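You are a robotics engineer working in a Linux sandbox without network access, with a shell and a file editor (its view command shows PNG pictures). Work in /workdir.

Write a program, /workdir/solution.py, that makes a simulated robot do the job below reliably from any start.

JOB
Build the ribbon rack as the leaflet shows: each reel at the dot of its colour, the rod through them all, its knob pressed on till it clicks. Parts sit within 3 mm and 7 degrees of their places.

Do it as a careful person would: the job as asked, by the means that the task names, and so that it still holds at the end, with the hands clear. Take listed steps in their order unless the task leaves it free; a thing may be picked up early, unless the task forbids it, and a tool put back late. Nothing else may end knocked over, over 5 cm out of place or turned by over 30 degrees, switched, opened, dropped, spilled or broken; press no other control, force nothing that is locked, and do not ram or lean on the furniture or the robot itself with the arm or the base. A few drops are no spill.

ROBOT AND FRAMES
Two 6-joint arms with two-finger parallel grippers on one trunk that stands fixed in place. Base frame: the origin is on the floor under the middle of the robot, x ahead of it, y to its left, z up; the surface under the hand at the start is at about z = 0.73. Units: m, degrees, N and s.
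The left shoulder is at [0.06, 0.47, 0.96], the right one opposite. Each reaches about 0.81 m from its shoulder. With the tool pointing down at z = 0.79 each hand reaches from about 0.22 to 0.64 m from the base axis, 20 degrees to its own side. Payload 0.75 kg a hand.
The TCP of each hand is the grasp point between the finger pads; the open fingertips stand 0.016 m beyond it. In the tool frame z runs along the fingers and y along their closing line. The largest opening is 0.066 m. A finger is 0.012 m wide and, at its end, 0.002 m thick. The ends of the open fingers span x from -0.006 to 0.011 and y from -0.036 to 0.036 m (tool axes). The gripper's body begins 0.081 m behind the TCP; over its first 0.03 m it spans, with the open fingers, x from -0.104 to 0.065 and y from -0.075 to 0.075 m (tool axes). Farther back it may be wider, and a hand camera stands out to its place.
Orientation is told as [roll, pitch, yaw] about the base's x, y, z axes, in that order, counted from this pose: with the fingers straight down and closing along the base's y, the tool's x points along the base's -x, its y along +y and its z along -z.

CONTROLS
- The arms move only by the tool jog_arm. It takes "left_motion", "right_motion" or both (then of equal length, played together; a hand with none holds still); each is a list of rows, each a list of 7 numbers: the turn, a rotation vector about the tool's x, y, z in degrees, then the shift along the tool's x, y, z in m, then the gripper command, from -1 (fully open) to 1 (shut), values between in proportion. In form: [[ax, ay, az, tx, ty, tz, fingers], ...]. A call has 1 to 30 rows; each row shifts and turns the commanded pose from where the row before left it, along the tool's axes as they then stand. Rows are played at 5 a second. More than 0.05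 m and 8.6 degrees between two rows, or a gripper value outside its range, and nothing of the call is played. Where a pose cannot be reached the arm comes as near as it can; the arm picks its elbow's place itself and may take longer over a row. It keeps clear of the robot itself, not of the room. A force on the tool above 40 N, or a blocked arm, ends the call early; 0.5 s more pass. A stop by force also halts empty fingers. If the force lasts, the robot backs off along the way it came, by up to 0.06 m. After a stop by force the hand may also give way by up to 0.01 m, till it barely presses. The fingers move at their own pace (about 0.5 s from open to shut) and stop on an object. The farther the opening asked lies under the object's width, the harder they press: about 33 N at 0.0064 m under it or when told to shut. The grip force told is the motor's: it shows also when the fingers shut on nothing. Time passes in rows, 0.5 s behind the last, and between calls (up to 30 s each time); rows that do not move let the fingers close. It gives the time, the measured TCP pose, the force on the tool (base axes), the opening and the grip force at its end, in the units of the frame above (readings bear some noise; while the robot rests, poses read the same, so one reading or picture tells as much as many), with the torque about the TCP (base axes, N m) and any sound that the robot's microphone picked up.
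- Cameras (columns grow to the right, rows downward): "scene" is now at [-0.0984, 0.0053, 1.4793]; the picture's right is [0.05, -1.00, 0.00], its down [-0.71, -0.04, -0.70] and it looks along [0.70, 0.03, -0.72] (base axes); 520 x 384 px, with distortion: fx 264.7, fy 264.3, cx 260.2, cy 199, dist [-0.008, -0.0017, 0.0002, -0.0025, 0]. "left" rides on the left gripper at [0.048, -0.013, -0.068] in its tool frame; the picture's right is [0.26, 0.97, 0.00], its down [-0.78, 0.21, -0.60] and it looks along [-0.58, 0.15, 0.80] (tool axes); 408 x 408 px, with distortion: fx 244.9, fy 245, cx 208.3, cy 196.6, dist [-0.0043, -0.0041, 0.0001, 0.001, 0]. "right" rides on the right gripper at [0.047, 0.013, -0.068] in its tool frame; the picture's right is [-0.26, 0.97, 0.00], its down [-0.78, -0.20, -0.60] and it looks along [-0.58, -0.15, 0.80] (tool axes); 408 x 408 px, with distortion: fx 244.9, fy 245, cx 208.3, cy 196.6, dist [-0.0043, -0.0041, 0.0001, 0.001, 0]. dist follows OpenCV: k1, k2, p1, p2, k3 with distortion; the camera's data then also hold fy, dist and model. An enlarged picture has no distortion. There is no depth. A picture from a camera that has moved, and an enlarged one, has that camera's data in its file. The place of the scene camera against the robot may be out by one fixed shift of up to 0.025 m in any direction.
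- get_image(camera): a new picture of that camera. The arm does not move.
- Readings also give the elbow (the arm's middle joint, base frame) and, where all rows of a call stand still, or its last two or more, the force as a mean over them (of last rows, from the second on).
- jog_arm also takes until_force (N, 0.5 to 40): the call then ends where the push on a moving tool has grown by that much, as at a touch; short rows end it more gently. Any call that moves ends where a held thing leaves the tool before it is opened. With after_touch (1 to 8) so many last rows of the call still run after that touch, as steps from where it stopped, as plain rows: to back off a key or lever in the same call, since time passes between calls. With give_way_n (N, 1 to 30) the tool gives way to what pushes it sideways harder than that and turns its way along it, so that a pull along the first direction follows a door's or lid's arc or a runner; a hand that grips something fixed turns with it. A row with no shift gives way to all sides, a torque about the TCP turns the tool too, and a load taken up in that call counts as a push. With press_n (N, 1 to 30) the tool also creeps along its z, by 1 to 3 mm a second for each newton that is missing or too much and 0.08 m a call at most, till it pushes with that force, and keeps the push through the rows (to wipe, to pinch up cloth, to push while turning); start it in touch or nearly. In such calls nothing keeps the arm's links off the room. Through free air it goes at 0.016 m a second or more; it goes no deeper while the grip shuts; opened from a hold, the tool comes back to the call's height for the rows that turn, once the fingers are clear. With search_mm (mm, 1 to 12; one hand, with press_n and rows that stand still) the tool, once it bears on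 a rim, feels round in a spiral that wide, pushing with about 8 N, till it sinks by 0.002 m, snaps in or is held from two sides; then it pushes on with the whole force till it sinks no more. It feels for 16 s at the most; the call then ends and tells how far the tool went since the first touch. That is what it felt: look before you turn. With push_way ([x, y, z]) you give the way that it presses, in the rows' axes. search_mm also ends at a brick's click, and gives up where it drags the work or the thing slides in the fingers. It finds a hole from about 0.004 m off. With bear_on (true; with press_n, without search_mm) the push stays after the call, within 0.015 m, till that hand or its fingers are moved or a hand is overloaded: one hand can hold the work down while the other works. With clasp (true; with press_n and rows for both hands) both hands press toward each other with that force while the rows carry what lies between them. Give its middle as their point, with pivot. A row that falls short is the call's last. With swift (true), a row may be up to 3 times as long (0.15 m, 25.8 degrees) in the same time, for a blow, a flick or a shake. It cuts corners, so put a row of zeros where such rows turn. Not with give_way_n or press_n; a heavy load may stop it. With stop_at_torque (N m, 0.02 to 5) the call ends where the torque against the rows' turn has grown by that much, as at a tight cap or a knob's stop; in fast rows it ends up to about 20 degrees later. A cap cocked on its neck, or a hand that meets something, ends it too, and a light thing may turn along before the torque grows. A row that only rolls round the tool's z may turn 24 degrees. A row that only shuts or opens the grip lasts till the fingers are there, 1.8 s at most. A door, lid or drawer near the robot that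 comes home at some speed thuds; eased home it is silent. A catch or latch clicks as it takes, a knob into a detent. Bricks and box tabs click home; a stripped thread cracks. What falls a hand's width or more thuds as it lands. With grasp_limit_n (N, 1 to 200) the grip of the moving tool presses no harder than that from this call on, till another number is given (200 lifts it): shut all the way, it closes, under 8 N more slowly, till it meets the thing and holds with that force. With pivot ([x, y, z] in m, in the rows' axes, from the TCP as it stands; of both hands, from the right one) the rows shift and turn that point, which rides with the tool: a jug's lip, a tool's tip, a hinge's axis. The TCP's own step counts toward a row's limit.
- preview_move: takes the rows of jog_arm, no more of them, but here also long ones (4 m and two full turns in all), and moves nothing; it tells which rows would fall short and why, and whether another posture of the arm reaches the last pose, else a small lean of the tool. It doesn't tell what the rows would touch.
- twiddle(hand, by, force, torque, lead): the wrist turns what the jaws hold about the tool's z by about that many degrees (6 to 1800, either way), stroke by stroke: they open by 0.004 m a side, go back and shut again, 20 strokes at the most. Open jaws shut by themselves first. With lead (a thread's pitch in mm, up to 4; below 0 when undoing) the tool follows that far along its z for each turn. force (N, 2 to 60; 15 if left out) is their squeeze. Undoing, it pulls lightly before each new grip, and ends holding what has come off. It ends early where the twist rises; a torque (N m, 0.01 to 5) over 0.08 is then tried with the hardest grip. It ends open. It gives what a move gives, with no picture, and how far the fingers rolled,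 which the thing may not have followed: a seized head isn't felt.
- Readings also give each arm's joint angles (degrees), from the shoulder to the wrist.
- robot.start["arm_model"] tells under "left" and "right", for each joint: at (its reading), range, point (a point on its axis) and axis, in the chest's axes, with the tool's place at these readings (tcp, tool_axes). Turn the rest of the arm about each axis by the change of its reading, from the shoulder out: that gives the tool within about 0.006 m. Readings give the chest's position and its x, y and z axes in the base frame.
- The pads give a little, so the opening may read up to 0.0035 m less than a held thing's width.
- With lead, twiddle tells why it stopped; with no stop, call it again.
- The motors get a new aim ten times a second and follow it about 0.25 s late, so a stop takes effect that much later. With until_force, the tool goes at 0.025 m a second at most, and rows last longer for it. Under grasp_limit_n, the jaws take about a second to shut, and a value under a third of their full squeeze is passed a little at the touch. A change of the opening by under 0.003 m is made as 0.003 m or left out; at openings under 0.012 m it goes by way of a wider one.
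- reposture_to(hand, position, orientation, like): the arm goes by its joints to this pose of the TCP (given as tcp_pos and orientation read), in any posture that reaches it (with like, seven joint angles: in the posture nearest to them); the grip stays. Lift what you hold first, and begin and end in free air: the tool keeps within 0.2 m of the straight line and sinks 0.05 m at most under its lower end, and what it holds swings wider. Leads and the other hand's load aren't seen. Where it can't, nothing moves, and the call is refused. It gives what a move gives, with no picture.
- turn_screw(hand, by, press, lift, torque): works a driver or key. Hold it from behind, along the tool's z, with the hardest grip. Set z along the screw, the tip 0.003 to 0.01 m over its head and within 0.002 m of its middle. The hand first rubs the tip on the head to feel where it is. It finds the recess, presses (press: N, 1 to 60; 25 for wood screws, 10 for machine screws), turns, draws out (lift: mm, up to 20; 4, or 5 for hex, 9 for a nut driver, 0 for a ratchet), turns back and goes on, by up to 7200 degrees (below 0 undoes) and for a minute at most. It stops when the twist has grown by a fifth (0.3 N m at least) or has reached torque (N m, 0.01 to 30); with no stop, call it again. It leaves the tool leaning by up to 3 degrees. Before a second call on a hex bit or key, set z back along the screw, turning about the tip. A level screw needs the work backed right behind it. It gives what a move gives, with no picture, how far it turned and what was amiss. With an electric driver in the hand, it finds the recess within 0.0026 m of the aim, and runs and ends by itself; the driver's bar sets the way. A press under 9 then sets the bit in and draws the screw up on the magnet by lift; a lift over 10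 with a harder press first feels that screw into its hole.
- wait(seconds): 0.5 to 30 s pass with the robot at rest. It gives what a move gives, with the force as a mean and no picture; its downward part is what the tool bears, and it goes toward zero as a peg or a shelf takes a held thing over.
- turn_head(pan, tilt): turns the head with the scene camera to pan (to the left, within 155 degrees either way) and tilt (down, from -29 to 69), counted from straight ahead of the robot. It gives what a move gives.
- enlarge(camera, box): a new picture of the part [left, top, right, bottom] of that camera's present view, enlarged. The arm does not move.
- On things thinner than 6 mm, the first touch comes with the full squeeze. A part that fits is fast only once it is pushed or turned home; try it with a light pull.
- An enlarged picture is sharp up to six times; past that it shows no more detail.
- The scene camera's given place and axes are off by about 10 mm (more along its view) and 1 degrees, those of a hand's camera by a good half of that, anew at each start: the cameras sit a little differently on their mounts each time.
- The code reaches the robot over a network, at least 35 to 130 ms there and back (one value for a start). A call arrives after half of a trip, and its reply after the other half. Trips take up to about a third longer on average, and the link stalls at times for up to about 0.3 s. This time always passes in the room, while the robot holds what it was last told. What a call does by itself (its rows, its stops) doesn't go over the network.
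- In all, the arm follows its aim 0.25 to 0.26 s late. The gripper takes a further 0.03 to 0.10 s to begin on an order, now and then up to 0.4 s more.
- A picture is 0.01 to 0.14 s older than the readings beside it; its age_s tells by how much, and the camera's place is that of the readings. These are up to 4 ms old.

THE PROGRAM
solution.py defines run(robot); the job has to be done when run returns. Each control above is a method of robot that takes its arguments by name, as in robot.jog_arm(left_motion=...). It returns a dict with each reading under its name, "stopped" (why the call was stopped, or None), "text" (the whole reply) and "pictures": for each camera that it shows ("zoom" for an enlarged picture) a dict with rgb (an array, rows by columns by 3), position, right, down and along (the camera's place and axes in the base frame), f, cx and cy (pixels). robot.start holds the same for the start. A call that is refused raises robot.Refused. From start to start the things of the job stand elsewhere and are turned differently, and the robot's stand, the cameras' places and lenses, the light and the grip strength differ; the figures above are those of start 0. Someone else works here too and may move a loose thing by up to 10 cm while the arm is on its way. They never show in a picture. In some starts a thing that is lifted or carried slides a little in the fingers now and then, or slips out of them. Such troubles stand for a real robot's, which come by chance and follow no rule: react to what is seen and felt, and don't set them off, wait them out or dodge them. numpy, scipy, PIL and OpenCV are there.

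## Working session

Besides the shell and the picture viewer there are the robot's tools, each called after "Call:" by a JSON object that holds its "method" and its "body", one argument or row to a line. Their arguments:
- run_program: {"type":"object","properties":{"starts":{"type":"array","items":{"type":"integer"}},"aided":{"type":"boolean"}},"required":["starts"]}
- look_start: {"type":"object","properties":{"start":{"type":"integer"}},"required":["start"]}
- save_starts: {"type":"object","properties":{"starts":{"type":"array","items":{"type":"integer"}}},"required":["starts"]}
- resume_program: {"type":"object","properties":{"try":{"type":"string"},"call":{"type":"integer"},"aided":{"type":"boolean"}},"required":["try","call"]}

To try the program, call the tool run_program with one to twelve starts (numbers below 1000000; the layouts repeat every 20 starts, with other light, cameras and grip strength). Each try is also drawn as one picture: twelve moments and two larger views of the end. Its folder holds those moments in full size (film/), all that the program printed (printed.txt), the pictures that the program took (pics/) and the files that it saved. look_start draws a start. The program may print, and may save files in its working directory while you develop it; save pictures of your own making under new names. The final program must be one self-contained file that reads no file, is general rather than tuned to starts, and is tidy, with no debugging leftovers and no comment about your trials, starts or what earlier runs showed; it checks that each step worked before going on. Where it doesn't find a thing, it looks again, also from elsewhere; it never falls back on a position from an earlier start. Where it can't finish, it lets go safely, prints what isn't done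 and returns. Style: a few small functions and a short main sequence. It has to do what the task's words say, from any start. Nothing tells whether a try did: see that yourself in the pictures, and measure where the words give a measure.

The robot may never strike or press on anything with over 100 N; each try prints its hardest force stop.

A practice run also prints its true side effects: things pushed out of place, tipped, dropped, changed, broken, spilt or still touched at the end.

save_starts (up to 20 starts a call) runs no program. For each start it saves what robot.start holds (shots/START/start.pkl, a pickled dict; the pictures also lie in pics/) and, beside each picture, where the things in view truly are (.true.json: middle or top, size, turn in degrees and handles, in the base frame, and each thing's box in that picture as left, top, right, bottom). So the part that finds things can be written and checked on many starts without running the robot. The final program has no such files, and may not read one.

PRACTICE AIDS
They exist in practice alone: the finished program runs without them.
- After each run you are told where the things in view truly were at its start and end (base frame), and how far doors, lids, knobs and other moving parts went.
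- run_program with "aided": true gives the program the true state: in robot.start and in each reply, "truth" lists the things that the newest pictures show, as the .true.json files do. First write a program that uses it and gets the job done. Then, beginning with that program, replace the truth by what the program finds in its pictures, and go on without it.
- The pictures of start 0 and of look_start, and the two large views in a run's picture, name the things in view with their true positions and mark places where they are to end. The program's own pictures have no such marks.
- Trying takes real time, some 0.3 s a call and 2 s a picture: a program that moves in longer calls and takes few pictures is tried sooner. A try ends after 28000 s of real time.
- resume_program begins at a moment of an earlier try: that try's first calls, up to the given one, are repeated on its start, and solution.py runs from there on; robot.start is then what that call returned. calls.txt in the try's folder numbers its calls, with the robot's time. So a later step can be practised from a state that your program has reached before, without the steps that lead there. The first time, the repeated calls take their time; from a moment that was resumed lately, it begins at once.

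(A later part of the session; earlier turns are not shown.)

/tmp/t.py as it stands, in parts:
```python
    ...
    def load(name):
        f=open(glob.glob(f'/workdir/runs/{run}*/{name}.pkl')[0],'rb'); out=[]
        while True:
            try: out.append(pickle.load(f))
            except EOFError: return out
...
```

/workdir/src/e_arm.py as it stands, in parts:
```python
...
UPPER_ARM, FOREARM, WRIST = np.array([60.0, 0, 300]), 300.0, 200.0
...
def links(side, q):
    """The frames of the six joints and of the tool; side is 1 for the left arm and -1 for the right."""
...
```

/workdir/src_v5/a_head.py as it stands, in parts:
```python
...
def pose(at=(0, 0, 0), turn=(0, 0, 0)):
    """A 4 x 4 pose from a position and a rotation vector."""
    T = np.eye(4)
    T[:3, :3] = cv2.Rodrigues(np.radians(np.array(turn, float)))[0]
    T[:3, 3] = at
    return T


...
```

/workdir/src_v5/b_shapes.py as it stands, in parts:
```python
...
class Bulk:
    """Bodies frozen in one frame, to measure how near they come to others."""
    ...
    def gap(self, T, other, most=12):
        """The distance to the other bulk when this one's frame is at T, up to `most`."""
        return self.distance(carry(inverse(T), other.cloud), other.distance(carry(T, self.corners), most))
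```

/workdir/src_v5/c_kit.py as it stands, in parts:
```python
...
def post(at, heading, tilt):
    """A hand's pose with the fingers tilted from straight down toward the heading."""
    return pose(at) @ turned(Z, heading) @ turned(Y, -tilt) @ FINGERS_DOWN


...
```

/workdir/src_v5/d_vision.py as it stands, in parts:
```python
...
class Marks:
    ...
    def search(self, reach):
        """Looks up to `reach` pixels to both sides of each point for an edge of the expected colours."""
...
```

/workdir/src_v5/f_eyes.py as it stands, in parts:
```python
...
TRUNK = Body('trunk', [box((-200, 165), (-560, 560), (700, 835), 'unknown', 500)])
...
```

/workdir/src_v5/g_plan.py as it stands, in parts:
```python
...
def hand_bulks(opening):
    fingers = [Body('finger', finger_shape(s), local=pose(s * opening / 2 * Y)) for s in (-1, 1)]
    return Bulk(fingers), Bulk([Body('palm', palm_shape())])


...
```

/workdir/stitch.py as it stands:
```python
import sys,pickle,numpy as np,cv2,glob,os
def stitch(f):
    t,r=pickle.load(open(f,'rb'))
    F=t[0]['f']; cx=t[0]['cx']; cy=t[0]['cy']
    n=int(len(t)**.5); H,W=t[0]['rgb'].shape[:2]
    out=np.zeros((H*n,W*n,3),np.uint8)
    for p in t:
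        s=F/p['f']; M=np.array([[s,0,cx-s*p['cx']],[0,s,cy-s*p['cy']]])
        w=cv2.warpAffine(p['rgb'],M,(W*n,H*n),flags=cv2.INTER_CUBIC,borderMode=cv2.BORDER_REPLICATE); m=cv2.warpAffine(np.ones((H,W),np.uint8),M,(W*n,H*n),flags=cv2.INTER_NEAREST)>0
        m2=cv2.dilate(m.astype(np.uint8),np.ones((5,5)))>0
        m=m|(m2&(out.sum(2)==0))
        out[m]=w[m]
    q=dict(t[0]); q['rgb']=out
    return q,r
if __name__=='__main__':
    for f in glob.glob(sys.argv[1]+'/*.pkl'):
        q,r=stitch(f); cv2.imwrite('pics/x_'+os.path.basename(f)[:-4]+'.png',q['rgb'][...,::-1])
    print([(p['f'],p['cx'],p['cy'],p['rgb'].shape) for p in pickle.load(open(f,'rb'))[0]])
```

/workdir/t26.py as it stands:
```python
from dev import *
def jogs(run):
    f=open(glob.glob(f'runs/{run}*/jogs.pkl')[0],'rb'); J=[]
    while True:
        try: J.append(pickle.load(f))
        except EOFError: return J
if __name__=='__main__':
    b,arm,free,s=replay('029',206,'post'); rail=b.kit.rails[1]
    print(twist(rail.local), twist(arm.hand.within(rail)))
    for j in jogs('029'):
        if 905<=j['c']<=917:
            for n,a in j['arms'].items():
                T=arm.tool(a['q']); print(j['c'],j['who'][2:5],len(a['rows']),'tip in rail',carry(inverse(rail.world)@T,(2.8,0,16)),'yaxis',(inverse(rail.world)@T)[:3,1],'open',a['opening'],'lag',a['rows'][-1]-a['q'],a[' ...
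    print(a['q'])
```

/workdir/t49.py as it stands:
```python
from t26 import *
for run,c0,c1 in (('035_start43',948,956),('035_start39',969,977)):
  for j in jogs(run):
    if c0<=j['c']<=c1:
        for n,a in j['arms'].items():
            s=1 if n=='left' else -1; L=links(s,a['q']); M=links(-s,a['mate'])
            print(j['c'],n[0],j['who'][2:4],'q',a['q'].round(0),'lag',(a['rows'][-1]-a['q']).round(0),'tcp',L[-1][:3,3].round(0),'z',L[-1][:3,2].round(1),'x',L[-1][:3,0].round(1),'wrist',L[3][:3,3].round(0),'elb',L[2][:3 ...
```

```bash
cd /workdir && cat src/b_shapes.py | sed -n 60,140p; python3 t49.py | head -9 | cut -c1-250; grep -n "robot's body" runs/*/log.txt | cut -c1-260 | head -20
```

```text
def lathe(profile, paint, axis='y', at=(0, 0, 0), sides=32):
    """A round piece from (place along the axis, radius) pairs."""
    a = (np.arange(sides) + 0.5) * 2 * np.pi / sides
    grow = 2 / (1 + np.cos(np.pi / sides))
    points = np.vstack([np.c_[r * grow * np.cos(a), np.full(sides, s), r * grow * np.sin(a)] for s, r in profile])
    return Solid((points if axis == 'y' else points[:, [0, 2, 1]]) + at, paint)


class Body:
    """A rigid thing that rides on its parent."""

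    def __init__(self, name, solids=(), parent=None, local=None):
        self.name, self.parent = name, parent
        self.local = np.eye(4) if local is None else local
        self.solids = list(solids)
        drawn = [s.edges for s in self.solids if s.paint != UNKNOWN]
        self.edges = np.vstack(drawn) if drawn else np.zeros((0, 12))
        self.middles = np.array([s.middle for s in self.solids]).reshape(-1, 3)
        self.radii = np.array([s.radius for s in self.solids])

    @property
    def world(self):
        return self.local if self.parent is None else self.parent.world @ self.local

    def within(self, other):
        return inverse(other.world) @ self.world

    def ride_on(self, parent):
        self.local, self.parent = self.within(parent), parent

    def rides_on(self, other):
        return self is other or (self.parent is not None and self.parent.rides_on(other))


def cast(bodies, frame, rays):
    """Distance, paint, face normal and id of the solids that rays from a frame's origin meet."""
    rays = unit(rays)
    depth, normal = np.full(len(rays), np.inf), np.zeros((len(rays), 3))
    paint, owner = np.full(len(rays), UNKNOWN), np.zeros(len(rays), np.int64)
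    for body in bodies:
        T = inverse(body.world) @ frame
        eye, local = T[:3, 3], rays @ T[:3, :3].T
        offsets = body.middles - eye
        grazing = (offsets ** 2).sum(1) - body.radii ** 2
        near = offsets @ local.T > np.where(grazing > 0, np.sqrt(np.abs(grazing)), -np.inf)[:, None]
        for solid, mask in zip(body.solids, near):
            which = np.flatnonzero(mask)
            if len(which):
                t, face = solid.hit(eye, local[which])
                closer = t < depth[which]
                which = which[closer]
                depth[which], paint[which], owner[which] = t[closer], solid.paint, id(solid)
                normal[which] = solid.planes[face[closer], :3] @ T[:3, :3]
    return depth, paint, normal, owner


class Bulk:
    """Bodies frozen in one frame, to measure how near they come to others."""

    def __init__(self, bodies, frame=np.eye(4)):
        placed = [(inverse(frame) @ body.world, solid) for body in bodies for solid in body.solids]
        self.planes = [solid.planes @ inverse(T) for T, solid in placed]
        self.middles = np.array([carry(T, solid.middle) for T, solid in placed])
        self.radii = np.array([solid.radius for _, solid in placed])
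        self.corners = np.vstack([carry(T, solid.corners[::len(solid.corners) // 24 + 1]) for T, solid in placed])
        self.cloud = np.vstack([carry(T, solid.cloud) for T, solid in placed])

    def distance(self, points, most):
        squares = (points ** 2).sum(1) - 2 * self.middles @ points.T + (self.middles ** 2).sum(1)[:, None]
        near = squares < (self.radii[:, None] + most) ** 2
        for k in np.flatnonzero(near.any(1)):
            most = min(most, (points[near[k]] @ self.planes[k][:, :3].T + self.planes[k][:, 3]).max(1).min())
        return most

    def gap(self, T, other, most=12):
        """The distance to the other bulk when this one's frame is at T, up to `most`."""
        return self.distance(carry(inverse(T), other.cloud), other.distance(carry(T, self.corners), most))


948 l ['let_go', 'put'] q [ 71.  45.  95. -71.  47. -54.] lag [ 0.  0. -0.  1. -0. -1.] tcp [355.  46. 762.] z [ 0.7 -0.  -0.7] x [0.7 0.  0.7] wrist [208.  48. 897.] elb [ 144.  228. 1128.] mate [ 503. -162.  864.] [ 498. -220. 1056.]
949 l ['glide', 'let_go'] q [ 72.  43.  97. -71.  49. -53.] lag [ 2. -3.  1.  2.  1. -2.] tcp [344.  51. 772.] z [ 0.7 -0.  -0.7] x [0.7 0.  0.7] wrist [196.  51. 906.] elb [ 137.  233. 1137.] mate [ 503. -162.  864.] [ 498. -220. 1056.]
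952 l ['travel', 'travel_both'] q [ 19.  33.  80.  20.  66. -81.] lag [-1.  1.  0. -1. -1.  0.] tcp [509. 244. 872.] z [-0.1 -0.3 -0.9] x [ 0.   0.9 -0.3] wrist [ 522.  306. 1062.] elb [ 262.  399. 1179.] mate [ 503. -162.  864.] [ 499. -219. 1055.]
953 r ['travel', 'travel_both'] q [ 75.  40.  85. -63.  42. -82.] lag [ 0.  0.  1.  1. -1. -1.] tcp [323.  50. 841.] z [ 0.7  0.3 -0.7] x [0.6 0.3 0.7] wrist [184.  -2. 976.] elb [ 122. -238. 1150.] mate [509. 244. 870.] [ 522.  307. 1060.]
954 r ['travel', 'travel_both'] q [ 75.  40.  86. -64.  42. -82.] lag [ 1.  3.  0. -3. -2.  4.] tcp [321.  50. 839.] z [ 0.7  0.3 -0.7] x [0.6 0.3 0.7] wrist [184.  -3. 974.] elb [ 122. -238. 1150.] mate [509. 244. 870.] [ 522.  307. 1059.]
955 r ['travel', 'travel_both'] q [ 75.  40.  86. -64.  42. -82.] lag [ 1.  3.  0. -3. -2.  4.] tcp [321.  50. 838.] z [ 0.7  0.3 -0.7] x [0.6 0.3 0.7] wrist [184.  -4. 973.] elb [ 121. -238. 1150.] mate [509. 244. 870.] [ 522.  307. 1059.]
956 r ['travel', 'travel_both'] q [ 75.  40.  86. -64.  42. -82.] lag [ 1.  3.  0. -3. -2.  4.] tcp [321.  49. 838.] z [ 0.7  0.3 -0.7] x [0.6 0.3 0.7] wrist [184.  -4. 973.] elb [ 121. -238. 1150.] mate [508. 244. 870.] [ 522.  307. 1059.]
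969 l ['<genexpr>', 'put'] q [  13.   46.   92.   77.   58. -130.] lag [ 5.  0. -0.  1.  0. -0.] tcp [513. 194. 800.] z [ 0.  -0.9 -0.5] x [-0.   0.5 -0.9] wrist [507. 365. 904.] elb [ 311.  411. 1125.] mate [535. -50. 807.] [ 521. -189.  951.]
969 r ['<genexpr>', 'put'] q [ 31.  53.  65.  52.  45. -95.] lag [ 5. -0.  0.  2. -1. -1.] tcp [535. -50. 807.] z [ 0.1  0.7 -0.7] x [ 0.1 -0.7 -0.7] wrist [ 521. -189.  951.] elb [ 295. -326. 1093.] mate [513. 194. 800.] [507. 365. 904.]
runs/032_start61/log.txt:361:   TEXT 897 left hand out of reach, approached as far as the arm can: row 7 (row 7: the arm would meet the robot's body; short by 0.004 m and 0.0 degrees)
runs/035_start43/log.txt:288:   TEXT 949 left hand out of reach, approached as far as the arm can: row 5 (row 5: the arm would meet the robot's body; short by 0.003 m and 0.0 degrees)
runs/035_start43/log.txt:292:   TEXT 954 right hand out of reach, approached as far as the arm can: row 3 (row 3: the arm would meet the robot's body; short by 0.006 m and 0.0 degrees)
runs/035_start43/log.txt:293:   TEXT 955 right hand out of reach, approached as far as the arm can: row 1 (row 1: the arm would meet the robot's body; short by 0.019 m and 1.0 degrees)
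runs/035_start43/log.txt:294:   TEXT 956 right hand out of reach, approached as far as the arm can: row 1 (row 1: the arm would meet the robot's body; short by 0.019 m and 1.0 degrees)
runs/035_start43/log.txt:297:   TEXT 959 right hand out of reach, approached as far as the arm can: row 1 (row 1: the arm would meet the robot's body; short by 0.018 m and 1.0 degrees)
runs/035_start43/log.txt:299:   TEXT 961 right hand out of reach, approached as far as the arm can: row 1 (row 1: the arm would meet the robot's body; short by 0.012 m and 1.0 degrees)
runs/035_start43/log.txt:300:   TEXT 962 right hand out of reach, approached as far as the arm can: row 1 (row 1: the arm would meet the robot's body; short by 0.013 m and 1.0 degrees)
runs/035_start43/log.txt:301:   TEXT 963 right hand out of reach, approached as far as the arm can: row 1 (row 1: the arm would meet the robot's body; short by 0.012 m and 1.0 degrees)
runs/035_start43/log.txt:302:   TEXT 964 right hand out of reach, approached as far as the arm can: row 1 (row 1: the arm would meet the robot's body; short by 0.013 m and 1.0 degrees)
runs/035_start43/log.txt:303:   TEXT 965 right hand out of reach, approached as far as the arm can: row 1 (row 1: the arm would meet the robot's body; short by 0.013 m and 1.0 degrees)
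runs/035_start43/log.txt:304:   TEXT 966 right hand out of reach, approached as far as the arm can: row 1 (row 1: the arm would meet the robot's body; short by 0.012 m and 1.0 degrees)
runs/035_start43/log.txt:305:   TEXT 967 right hand out of reach, approached as far as the arm can: row 1 (row 1: the arm would meet the robot's body; short by 0.01 m and 0.0 degrees)
runs/035_start43/log.txt:306:   TEXT 968 right hand out of reach, approached as far as the arm can: row 1 (row 1: the arm would meet the robot's body; short by 0.011 m and 0.0 degrees)
runs/035_start43/log.txt:307:   TEXT 969 right hand out of reach, approached as far as the arm can: row 1 (row 1: the arm would meet the robot's body; short by 0.011 m and 0.0 degrees)
runs/035_start43/log.txt:308:   TEXT 970 right hand out of reach, approached as far as the arm can: row 1 (row 1: the arm would meet the robot's body; short by 0.01 m and 0.0 degrees)
runs/035_start43/log.txt:309:   TEXT 971 right hand out of reach, approached as far as the arm can: row 1 (row 1: the arm would meet the robot's body; short by 0.011 m and 0.0 degrees)
runs/035_start43/log.txt:310:   TEXT 972 right hand out of reach, approached as far as the arm can: row 1 (row 1: the arm would meet the robot's body; short by 0.01 m and 0.0 degrees)
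runs/035_start43/log.txt:311:   TEXT 973 right hand out of reach, approached as far as the arm can: row 1 (row 1: the arm would meet the robot's body; short by 0.01 m and 0.0 degrees)
runs/035_start43/log.txt:312:   TEXT 974 right hand out of reach, approached as far as the arm can: row 1 (row 1: the arm would meet the robot's body; short by 0.019 m and 1.0 degrees)
```

```bash
cd /workdir && cat > t52.py <<'EOF'
from dev import *
import json,re
P=json.load(open('runs/037_start4/previews.json'))
xs=np.arange(340,59,-10)
fingers,palm=hand_bulks(66)
tr=Bulk([TRUNK])
for y,z,h,t,text in P:
    if y!=150: continue
    m=re.search(r'\(row (\d+): ([^;]*); short by ([\d.]+)',text)
    if m and 'body' in m[2]:
        x=xs[int(m[1])-1]+1000*float(m[3]); T=post((x,y,z),h,t)@pose(WRIST*Z)
        print('edge',x,z,h,t,'gap palm %.0f fingers %.0f'%(palm.gap(T,tr,60),fingers.gap(T,tr,60)))
    elif not m:
        Ts=[post((x,y,z),h,t)@pose(WRIST*Z) for x in xs]
        print('free',z,h,t,'min gap palm %.0f fingers %.0f'%(min(palm.gap(T,tr,60) for T in Ts),min(fingers.gap(T,tr,60) for T in Ts)))
from t26 import jogs
for j in jogs('035_start43'):
    if 948<=j['c']<=956:
        for n,a in j['arms'].items():
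            s=1 if n=='left' else -1
            for q in a['q'],a['rows'][-1]:
                T=links(s,q)[-1]; print(j['c'],n,T[:3,3].round(0),T[:3,2].round(2),'gap palm %.0f fingers %.0f'%(palm.gap(T,tr,60),fingers.gap(T,tr,60)))
EOF
python3 t52.py
```

```text
edge 157.0 870 0 70 gap palm 14 fingers 60
edge 149.0 940 0 40 gap palm -5 fingers 44
free 940 0 70 min gap palm 4 fingers 27
edge 167.0 940 50 45 gap palm -8 fingers 3
edge 235.0 940 -90 50 gap palm 2 fingers -3
edge 250.0 940 90 30 gap palm 10 fingers 12
edge 284.0 940 -130 30 gap palm 17 fingers -2
edge 191.0 1010 0 0 gap palm 35 fingers 11
free 1010 0 40 min gap palm 25 fingers 28
free 1010 0 70 min gap palm 60 fingers 60
free 1010 -50 45 min gap palm 29 fingers 17
free 1010 50 45 min gap palm 29 fingers 17
free 1010 -90 50 min gap palm 34 fingers 30
edge 216.0 1010 90 30 gap palm 21 fingers 16
edge 274.0 1010 -130 30 gap palm 54 fingers 12
948 left [355.  46. 762.] [ 0.74 -0.01 -0.67] gap palm 8 fingers 60
948 left [352.  45. 759.] [ 0.73 -0.01 -0.68] gap palm 5 fingers 60
949 left [344.  51. 772.] [ 0.74 -0.   -0.67] gap palm -3 fingers 60
949 left [331.  46. 789.] [ 0.74 -0.01 -0.67] gap palm -17 fingers 60
952 left [509. 244. 872.] [-0.06 -0.31 -0.95] gap palm 60 fingers 60
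952 left [511. 252. 864.] [-0.06 -0.3  -0.95] gap palm 60 fingers 60
953 right [323.  50. 841.] [ 0.69  0.26 -0.67] gap palm 10 fingers 59
953 right [318.  48. 834.] [ 0.68  0.26 -0.69] gap palm 4 fingers 55
954 right [321.  50. 839.] [ 0.69  0.27 -0.68] gap palm 7 fingers 57
954 right [312.  52. 809.] [ 0.67  0.28 -0.68] gap palm -15 fingers 48
955 right [321.  50. 838.] [ 0.69  0.27 -0.68] gap palm 7 fingers 57
955 right [312.  52. 809.] [ 0.67  0.28 -0.68] gap palm -15 fingers 48
956 right [321.  49. 838.] [ 0.69  0.26 -0.68] gap palm 6 fingers 57
956 right [312.  53. 810.] [ 0.67  0.28 -0.68] gap palm -16 fingers 48
```

```bash
cd /workdir && cat sum.sh; grep -n "lower_reel\|seated\|attempt\|^plan\|^put" runs/035_start43/log.txt | awk '/plan.*reel/{f=1} f' | sed -n 1,75p | cut -c1-200
```

```text
#!/bin/sh
# compact summary of debug logs
for r in "$@"; do for d in /workdir/runs/$r*; do echo "== $(basename $d)"; cat $d/printed.txt; awk '
/^plan/{pl=pl" "substr($4,1,3)substr($7,1,1); if($0~/-> mat/)pl=pl"m"} /^  s.* attempt /{a++} /^put/{if(a>1)pl=pl"*"a; a=0}
/^!!|TEXT|^END|^locate|^set_aside|False|Traceback|Error/&&!/^match/{if(pl!="")print "  ",pl; pl=""; k=$1 $2 $5 $6 ($2=="DROP"||$1=="locate_part"?$4 $NF:""); if(++seen[k]<=3||$1=="END")print substr($0,1,150); else skipped++} END{if(skipped)print "(" skipped " repeats)"}' $d/log.txt | uniq | head -${N:-30}; done; done
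106:plan c341 515s reel cost 12.5 left tilt 32 across 54 at [0.0 6.6 5.3] -> base [ 0.0 85.0 60.0  0.0  0.0  0.0]
112:  s079 c363 attempt l 0.91 | hand 0.9/0.3 | grasp 0.1/0.6 (0.81 366) | base 0.3/0.1 (0.96 457) miss [-6.5  7.9 63.1  0.7  0.4  0.2]
113:  s080 c366 lower_reel l 0.90 | hand 0.7/0.1 | grasp 0.2/0.9 (0.83 411) | base 0.1/0.0 (0.98 225) miss [ 0.4  0.9 47.0  0.6  1.1 -0.0]
114:  s081 c375 seated l 0.89 | hand 0.6/0.1 | grasp 0.1/0.7 (0.83 383) | base 0.2/0.0 (0.98 207) miss [ 2.2 -4.5 41.6 -1.2  0.1  0.2]
115:  s082 c379 attempt l 0.91 | hand 0.6/0.1 | grasp 0.1/0.5 (0.81 379) | base 0.1/0.0 (0.96 459) miss [ 0.3  1.5 67.2  0.5  0.2 -0.2]
116:  s083 c382 lower_reel l 0.89 | hand 0.6/0.0 | grasp 0.1/0.4 (0.81 382) | base 0.0/0.0 (0.97 207) miss [ 0.2  0.6 53.6  0.1  0.5 -0.0]
117:  s084 c391 seated l 0.89 | hand 0.4/0.1 | grasp 0.1/0.3 (0.80 383) | base 0.1/0.0 (0.98 192) miss [ 2.2  0.2 39.0 -0.4  0.2  0.4]
118:  s085 c395 attempt l 0.92 | hand 0.7/0.0 | grasp 0.1/0.2 (0.80 394) | base 0.1/0.0 (0.95 461) miss [ 0.5  0.5 65.9  0.1 -0.1 -0.2]
119:  s086 c398 lower_reel l 0.89 | hand 0.6/0.1 | grasp 0.1/0.1 (0.80 391) | base 0.0/0.0 (0.98 202) miss [ 0.8  0.3 53.4 -0.3 -0.0  0.3]
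120:  s087 c405 lower_reel l 0.87 | hand 0.4/0.1 | grasp 0.4/0.4 (0.76 353) | base 0.1/0.0 (0.98 283) miss [ 0.0 -0.5 15.1  0.2  0.0 -0.2]
121:  s088 c408 seated l 0.85 | hand 0.1/0.0 | grasp 0.4/0.3 (0.72 295) | base 0.1/0.0 (0.98 258) miss [-0.3  0.2 -0.0 -0.2 -0.0  0.2]
123:put c412 611s [('reel', array([ 0.9, -0.0, -0.2,  0.0,  0.4,  0.2]))] base [ 54.7 -16.6  -1.1]
124:plan c412 612s reel cost 3.3 right tilt 15 across 54 at [0.0 0.5 8.5] -> base [  0.0 -85.0  60.0   0.0   0.0   0.0]
130:  s094 c432 attempt r 0.89 | hand 1.9/0.5 | grasp 0.1/0.7 (0.87 495) | base 0.9/0.4 (0.94 396) miss [ 3.7 -0.8 72.0  0.7 -0.2  0.0]
131:  s095 c435 lower_reel r 0.81 | hand 0.4/0.1 | grasp 0.2/1.1 (0.84 498) | base 0.2/0.0 (0.87 112) miss [-0.9  1.7 51.0  0.3 -1.1 -0.1]
132:  s096 c445 lower_reel r 0.79 | hand 0.3/0.0 | grasp 0.1/0.7 (0.74 382) | base 0.1/0.0 (0.99 183) miss [ 0.9  1.0 13.5  0.1 -0.8 -0.5]
133:  s097 c448 seated r 0.77 | hand 0.4/0.1 | grasp 0.1/0.4 (0.62 314) | base 0.1/0.0 (0.98 188) miss [ 1.1 -0.2  0.1  0.2 -0.7 -0.5]
135:put c452 665s [('reel', array([ 0.6, -0.2, -0.1,  0.2, -1.1, -0.3]))] base [ 54.8 -16.4  -1.1]
136:plan c452 671s reel cost 8.7 left tilt 7 across 54 at [0.0 1.7 8.3] -> mat [-105.0  170.0   27.9    0.0    0.0    0.0]
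142:  s103 c474 attempt l 0.91 | hand 1.8/0.1 | grasp 0.1/0.8 (0.97 324) | base 0.2/0.3 (0.95 142) miss [ 1.4  2.5 47.4  0.1  0.0 -0.1]
146:put c487 717s [('reel', array([ 2.5,  0.3,  0.5, -0.0,  0.4, -0.0]))] base [ 54.7 -16.3  -1.2]
147:plan c487 718s reel cost 3.3 right tilt 24 across 54 at [-0.0 -0.7  8.4] -> base [  0.0 -51.0  60.0   0.0   0.0   0.0]
153:  s111 c511 attempt r 0.89 | hand 1.4/0.4 | grasp 0.2/0.9 (0.87 490) | base 0.6/0.0 (0.96 392) miss [-0.7 -0.5 63.1  0.4  2.0  0.2]
154:  s112 c514 lower_reel r 0.82 | hand 0.3/0.1 | grasp 0.2/1.0 (0.85 461) | base 0.3/0.0 (0.95 98) miss [-0.8  0.4 50.6  0.4  1.0  0.0]
155:  s113 c523 lower_reel r 0.79 | hand 0.2/0.2 | grasp 0.1/0.6 (0.82 325) | base 0.1/0.0 (0.97 172) miss [-0.5 -1.0 12.2  0.1  0.6 -0.5]
156:  s114 c526 seated r 0.72 | hand 0.4/0.1 | grasp 0.2/0.3 (0.73 209) | base 0.1/0.0 (0.98 119) miss [-0.6  1.8 -0.1  0.0  0.1  0.5]
158:put c530 774s [('reel', array([ 0.8,  1.8, -0.3,  0.3,  0.4,  0.4]))] base [ 54.8 -16.4  -1.1]
159:plan c530 774s reel cost 10.8 left tilt 40 across 54 at [-0.0 -3.0  7.9] -> base [ 0.0 85.0 60.0  0.0  0.0  0.0]
165:  s120 c552 attempt l 0.91 | hand 0.9/0.1 | grasp 0.1/0.5 (0.91 486) | base 0.8/0.1 (0.94 328) miss [ 0.4  3.4 59.7  1.3  0.7  0.4]
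166:  s121 c555 lower_reel l 0.89 | hand 0.4/0.1 | grasp 0.1/0.3 (0.93 466) | base 0.3/0.3 (0.94 121) miss [ 0.7  1.4 44.9  0.8  0.6 -0.4]
167:  s122 c565 lower_reel l 0.81 | hand 1.2/0.2 | grasp 0.1/0.7 (0.83 308) | base 0.2/0.2 (0.96 123) miss [-0.9  0.6  8.5  0.6  0.6 -0.4]
168:  s123 c568 seated l 0.78 | hand 0.5/0.4 | grasp 0.1/0.2 (0.72 232) | base 0.2/0.0 (0.99 91) miss [ 0.1 -1.2  0.2  0.1  0.3 -0.5]
170:put c572 832s [('reel', array([ 1.0, -1.6, -0.2,  0.1,  0.7,  0.0]))] base [ 55.1 -16.3  -1.0]
171:plan c572 832s reel cost 3.6 right tilt 15 across 54 at [0.0 0.5 8.5] -> base [  0.0 -17.0  60.0   0.0   0.0   0.0]
177:  s129 c590 attempt r 0.85 | hand 1.3/0.3 | grasp 0.1/0.3 (0.88 486) | base 1.1/0.5 (0.95 360) miss [ 4.5  0.3 72.0  0.3  0.3 -0.1]
178:  s130 c593 lower_reel r 0.86 | hand 0.3/0.0 | grasp 0.1/0.3 (0.85 515) | base 0.2/0.0 (0.96 144) miss [-0.5  2.0 51.9  0.4  0.5  0.1]
179:  s131 c603 lower_reel r 0.81 | hand 0.4/0.1 | grasp 0.3/0.3 (0.74 379) | base 0.2/0.1 (1.00 222) miss [ 0.6 -0.7 12.3 -0.1  0.2 -0.1]
180:  s132 c606 seated r 0.77 | hand 0.5/0.1 | grasp 0.0/0.4 (0.72 260) | base 0.1/0.0 (0.98 205) miss [-0.7  0.7  0.1 -0.1  0.3  0.5]
182:put c610 882s [('reel', array([ 0.0,  0.6, -0.1,  0.1,  0.1,  0.3]))] base [ 54.7 -16.4  -1.1]
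183:plan c610 883s reel cost 11.2 left tilt 40 across 54 at [-0.0 -3.0  7.9] -> base [ 0.0 85.0 60.0  0.0  0.0  0.0]
189:  s138 c630 attempt l 0.91 | hand 1.0/0.2 | grasp 0.0/0.3 (0.91 455) | base 0.4/0.2 (0.96 295) miss [ 0.1  0.3 62.9  1.3 -0.9 -0.3]
190:  s139 c633 lower_reel l 0.86 | hand 0.5/0.2 | grasp 0.1/0.5 (0.91 449) | base 0.3/0.3 (0.99 108) miss [ 4.1  3.1 49.9  0.7 -0.8  0.0]
191:  s140 c643 lower_reel l 0.76 | hand 1.0/0.3 | grasp 0.2/0.7 (0.79 306) | base 0.1/0.2 (0.97 113) miss [-0.7  0.4 10.2  0.7  0.3 -0.7]
192:  s141 c646 seated l 0.72 | hand 0.5/0.1 | grasp 0.1/0.5 (0.71 251) | base 0.1/0.0 (0.99 94) miss [ 2.1 -1.5  2.2  0.1 -0.6 -0.3]
193:  s142 c650 attempt l 0.91 | hand 0.4/0.2 | grasp 0.1/1.2 (0.93 442) | base 0.3/0.1 (0.96 297) miss [-2.0 -0.3 64.5 -0.5 -1.0  0.3]
194:  s143 c653 lower_reel l 0.85 | hand 0.4/0.1 | grasp 0.1/1.0 (0.92 432) | base 0.1/0.1 (0.98 110) miss [ 1.1 -0.6 53.8 -0.3 -1.5 -0.0]
195:  s144 c663 lower_reel l 0.76 | hand 0.8/0.3 | grasp 0.1/0.7 (0.80 316) | base 0.1/0.1 (0.95 117) miss [ 0.0  0.5 13.5  0.5 -0.2 -0.3]
196:  s145 c666 seated l 0.73 | hand 0.2/0.3 | grasp 0.1/0.4 (0.66 234) | base 0.1/0.1 (0.99 69) miss [-0.4 -0.9  0.1  0.1 -0.3 -0.7]
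198:put c670 975s [('reel', array([-0.4, -0.9, -0.3,  0.2, -0.6, -0.1]))] base [ 55.0 -16.2  -1.1]
199:plan c670 976s reel cost 3.6 right tilt 15 across 54 at [0.0 0.5 8.5] -> base [ 0.0 17.0 60.0  0.0  0.0  0.0]
205:  s151 c688 attempt r 0.87 | hand 1.1/0.3 | grasp 0.1/0.6 (0.88 499) | base 0.9/0.4 (0.96 339) miss [ 2.1  2.2 65.8  0.3 -0.0  0.3]
206:  s152 c691 lower_reel r 0.85 | hand 0.6/0.2 | grasp 0.3/0.9 (0.86 524) | base 0.1/0.0 (0.97 160) miss [ 0.2 -0.1 53.1 -0.0 -1.2 -0.0]
207:  s153 c701 lower_reel r 0.80 | hand 0.2/0.1 | grasp 0.2/0.8 (0.78 416) | base 0.1/0.1 (0.99 211) miss [-0.5 -0.4 12.0  0.2 -0.7 -0.3]
208:  s154 c704 seated r 0.77 | hand 0.2/0.0 | grasp 0.1/0.7 (0.73 273) | base 0.1/0.1 (0.99 180) miss [-0.4  0.6  0.2  0.1 -0.8 -0.3]
210:put c708 1027s [('reel', array([ 1.0,  0.5, -0.3,  0.3, -0.5, -0.1]))] base [ 54.8 -16.4  -1.1]
211:plan c708 1027s reel cost 6.9 right tilt 24 across 54 at [-0.0 -0.7  8.4] -> base [ 0.0 51.0 60.0  0.0  0.0  0.0]
217:  s160 c725 attempt r 0.88 | hand 1.0/0.3 | grasp 0.1/0.5 (0.88 466) | base 0.6/0.0 (0.94 301) miss [ 0.5 -1.7 70.2  0.4  0.1 -0.3]
218:  s161 c728 lower_reel r 0.83 | hand 0.6/0.1 | grasp 0.1/0.9 (0.88 462) | base 0.2/0.0 (0.99 136) miss [-1.8  1.8 51.1  0.5 -0.7  0.0]
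219:  s162 c735 lower_reel r 0.77 | hand 0.5/0.2 | grasp 0.2/0.9 (0.79 363) | base 0.2/0.0 (0.98 195) miss [-0.9 -0.6 11.9  0.2 -0.8 -0.0]
220:  s163 c738 seated r 0.70 | hand 0.1/0.1 | grasp 0.3/0.5 (0.72 227) | base 0.1/0.0 (0.97 147) miss [ 0.1  1.3 -0.1  0.0 -0.6  0.2]
222:put c742 1087s [('reel', array([-0.6,  1.1, -0.2,  0.4, -0.9,  0.1]))] base [ 55.0 -16.6  -1.1]
223:plan c742 1087s reel cost 7.9 left tilt 40 across 54 at [-0.0 -3.0  7.9] -> base [ 0.0 85.0 60.0  0.0  0.0  0.0]
229:  s169 c761 attempt l 0.93 | hand 0.5/0.2 | grasp 0.1/0.2 (0.94 444) | base 0.9/0.2 (0.97 212) miss [ 0.4  1.2 65.8  1.1 -0.4 -0.2]
230:  s170 c764 lower_reel l 0.85 | hand 1.3/0.3 | grasp 0.2/0.4 (0.91 427) | base 0.4/0.2 (0.95 93) miss [ 1.9 -1.0 50.7  0.5 -0.4 -0.2]
231:  s171 c774 lower_reel l 0.73 | hand 1.7/0.4 | grasp 0.5/1.3 (0.76 296) | base 0.2/0.2 (0.94 113) miss [ 0.1 -0.1 14.4  0.7  0.4 -0.9]
232:  s172 c777 seated l 0.71 | hand 0.6/0.6 | grasp 0.2/1.1 (0.65 209) | base 0.2/0.0 (0.97 61) miss [ 1.2 -0.3  2.4  1.6 -0.0 -0.4]
233:  s173 c781 attempt l 0.93 | hand 0.7/0.2 | grasp 0.4/2.7 (0.98 427) | base 0.3/0.0 (0.95 221) miss [-0.4 -0.6 65.7 -2.5 -0.5  1.3]
234:  s174 c784 lower_reel l 0.86 | hand 1.3/0.2 | grasp 0.1/0.6 (0.92 429) | base 0.2/0.2 (1.00 95) miss [ 0.7  0.0 52.4 -0.7 -1.1  0.1]
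235:  s175 c794 lower_reel l 0.70 | hand 1.4/0.4 | grasp 0.6/2.9 (0.68 271) | base 0.2/0.1 (0.98 99) miss [-0.1  0.8  9.5  2.5  0.4 -1.2]
236:  s176 c797 seated l 0.69 | hand 1.1/0.5 | grasp 0.2/0.6 (0.59 184) | base 0.0/0.0 (0.98 53) miss [ 0.2  0.2  0.5  0.0 -0.5 -0.5]
238:put c801 1185s [('reel', array([ 0.6, -0.0,  0.3,  0.2, -0.6, -0.3]))] base [ 55.4 -16.1  -1.0]
243:plan c809 1196s rod cost 11.8 right tilt 4 across 22 at [   0.0 -113.0    9.2] -> mat [-50.4  -0.5  16.0   0.0   0.0 180.0]
249:  s184 c829 attempt r 0.89 | hand 1.3/0.2 | grasp 1.1/0.4 (0.69 303) | base 0.1/0.0 (1.00 122) miss [ 1.4 -0.2 44.5  0.3  0.3 -0.1]
253:put c842 1250s [('rod', array([-1.7, -1.1,  0.2,  0.0,  0.3, -0.1]))] base [ 54.7 -16.5  -1.2]
254:plan c842 1251s rod cost 5.3 left tilt 25 across 22 at [  -0.0 -116.3    9.3] -> base [  0.0   1.0  59.0   0.0   0.0 180.0]
```

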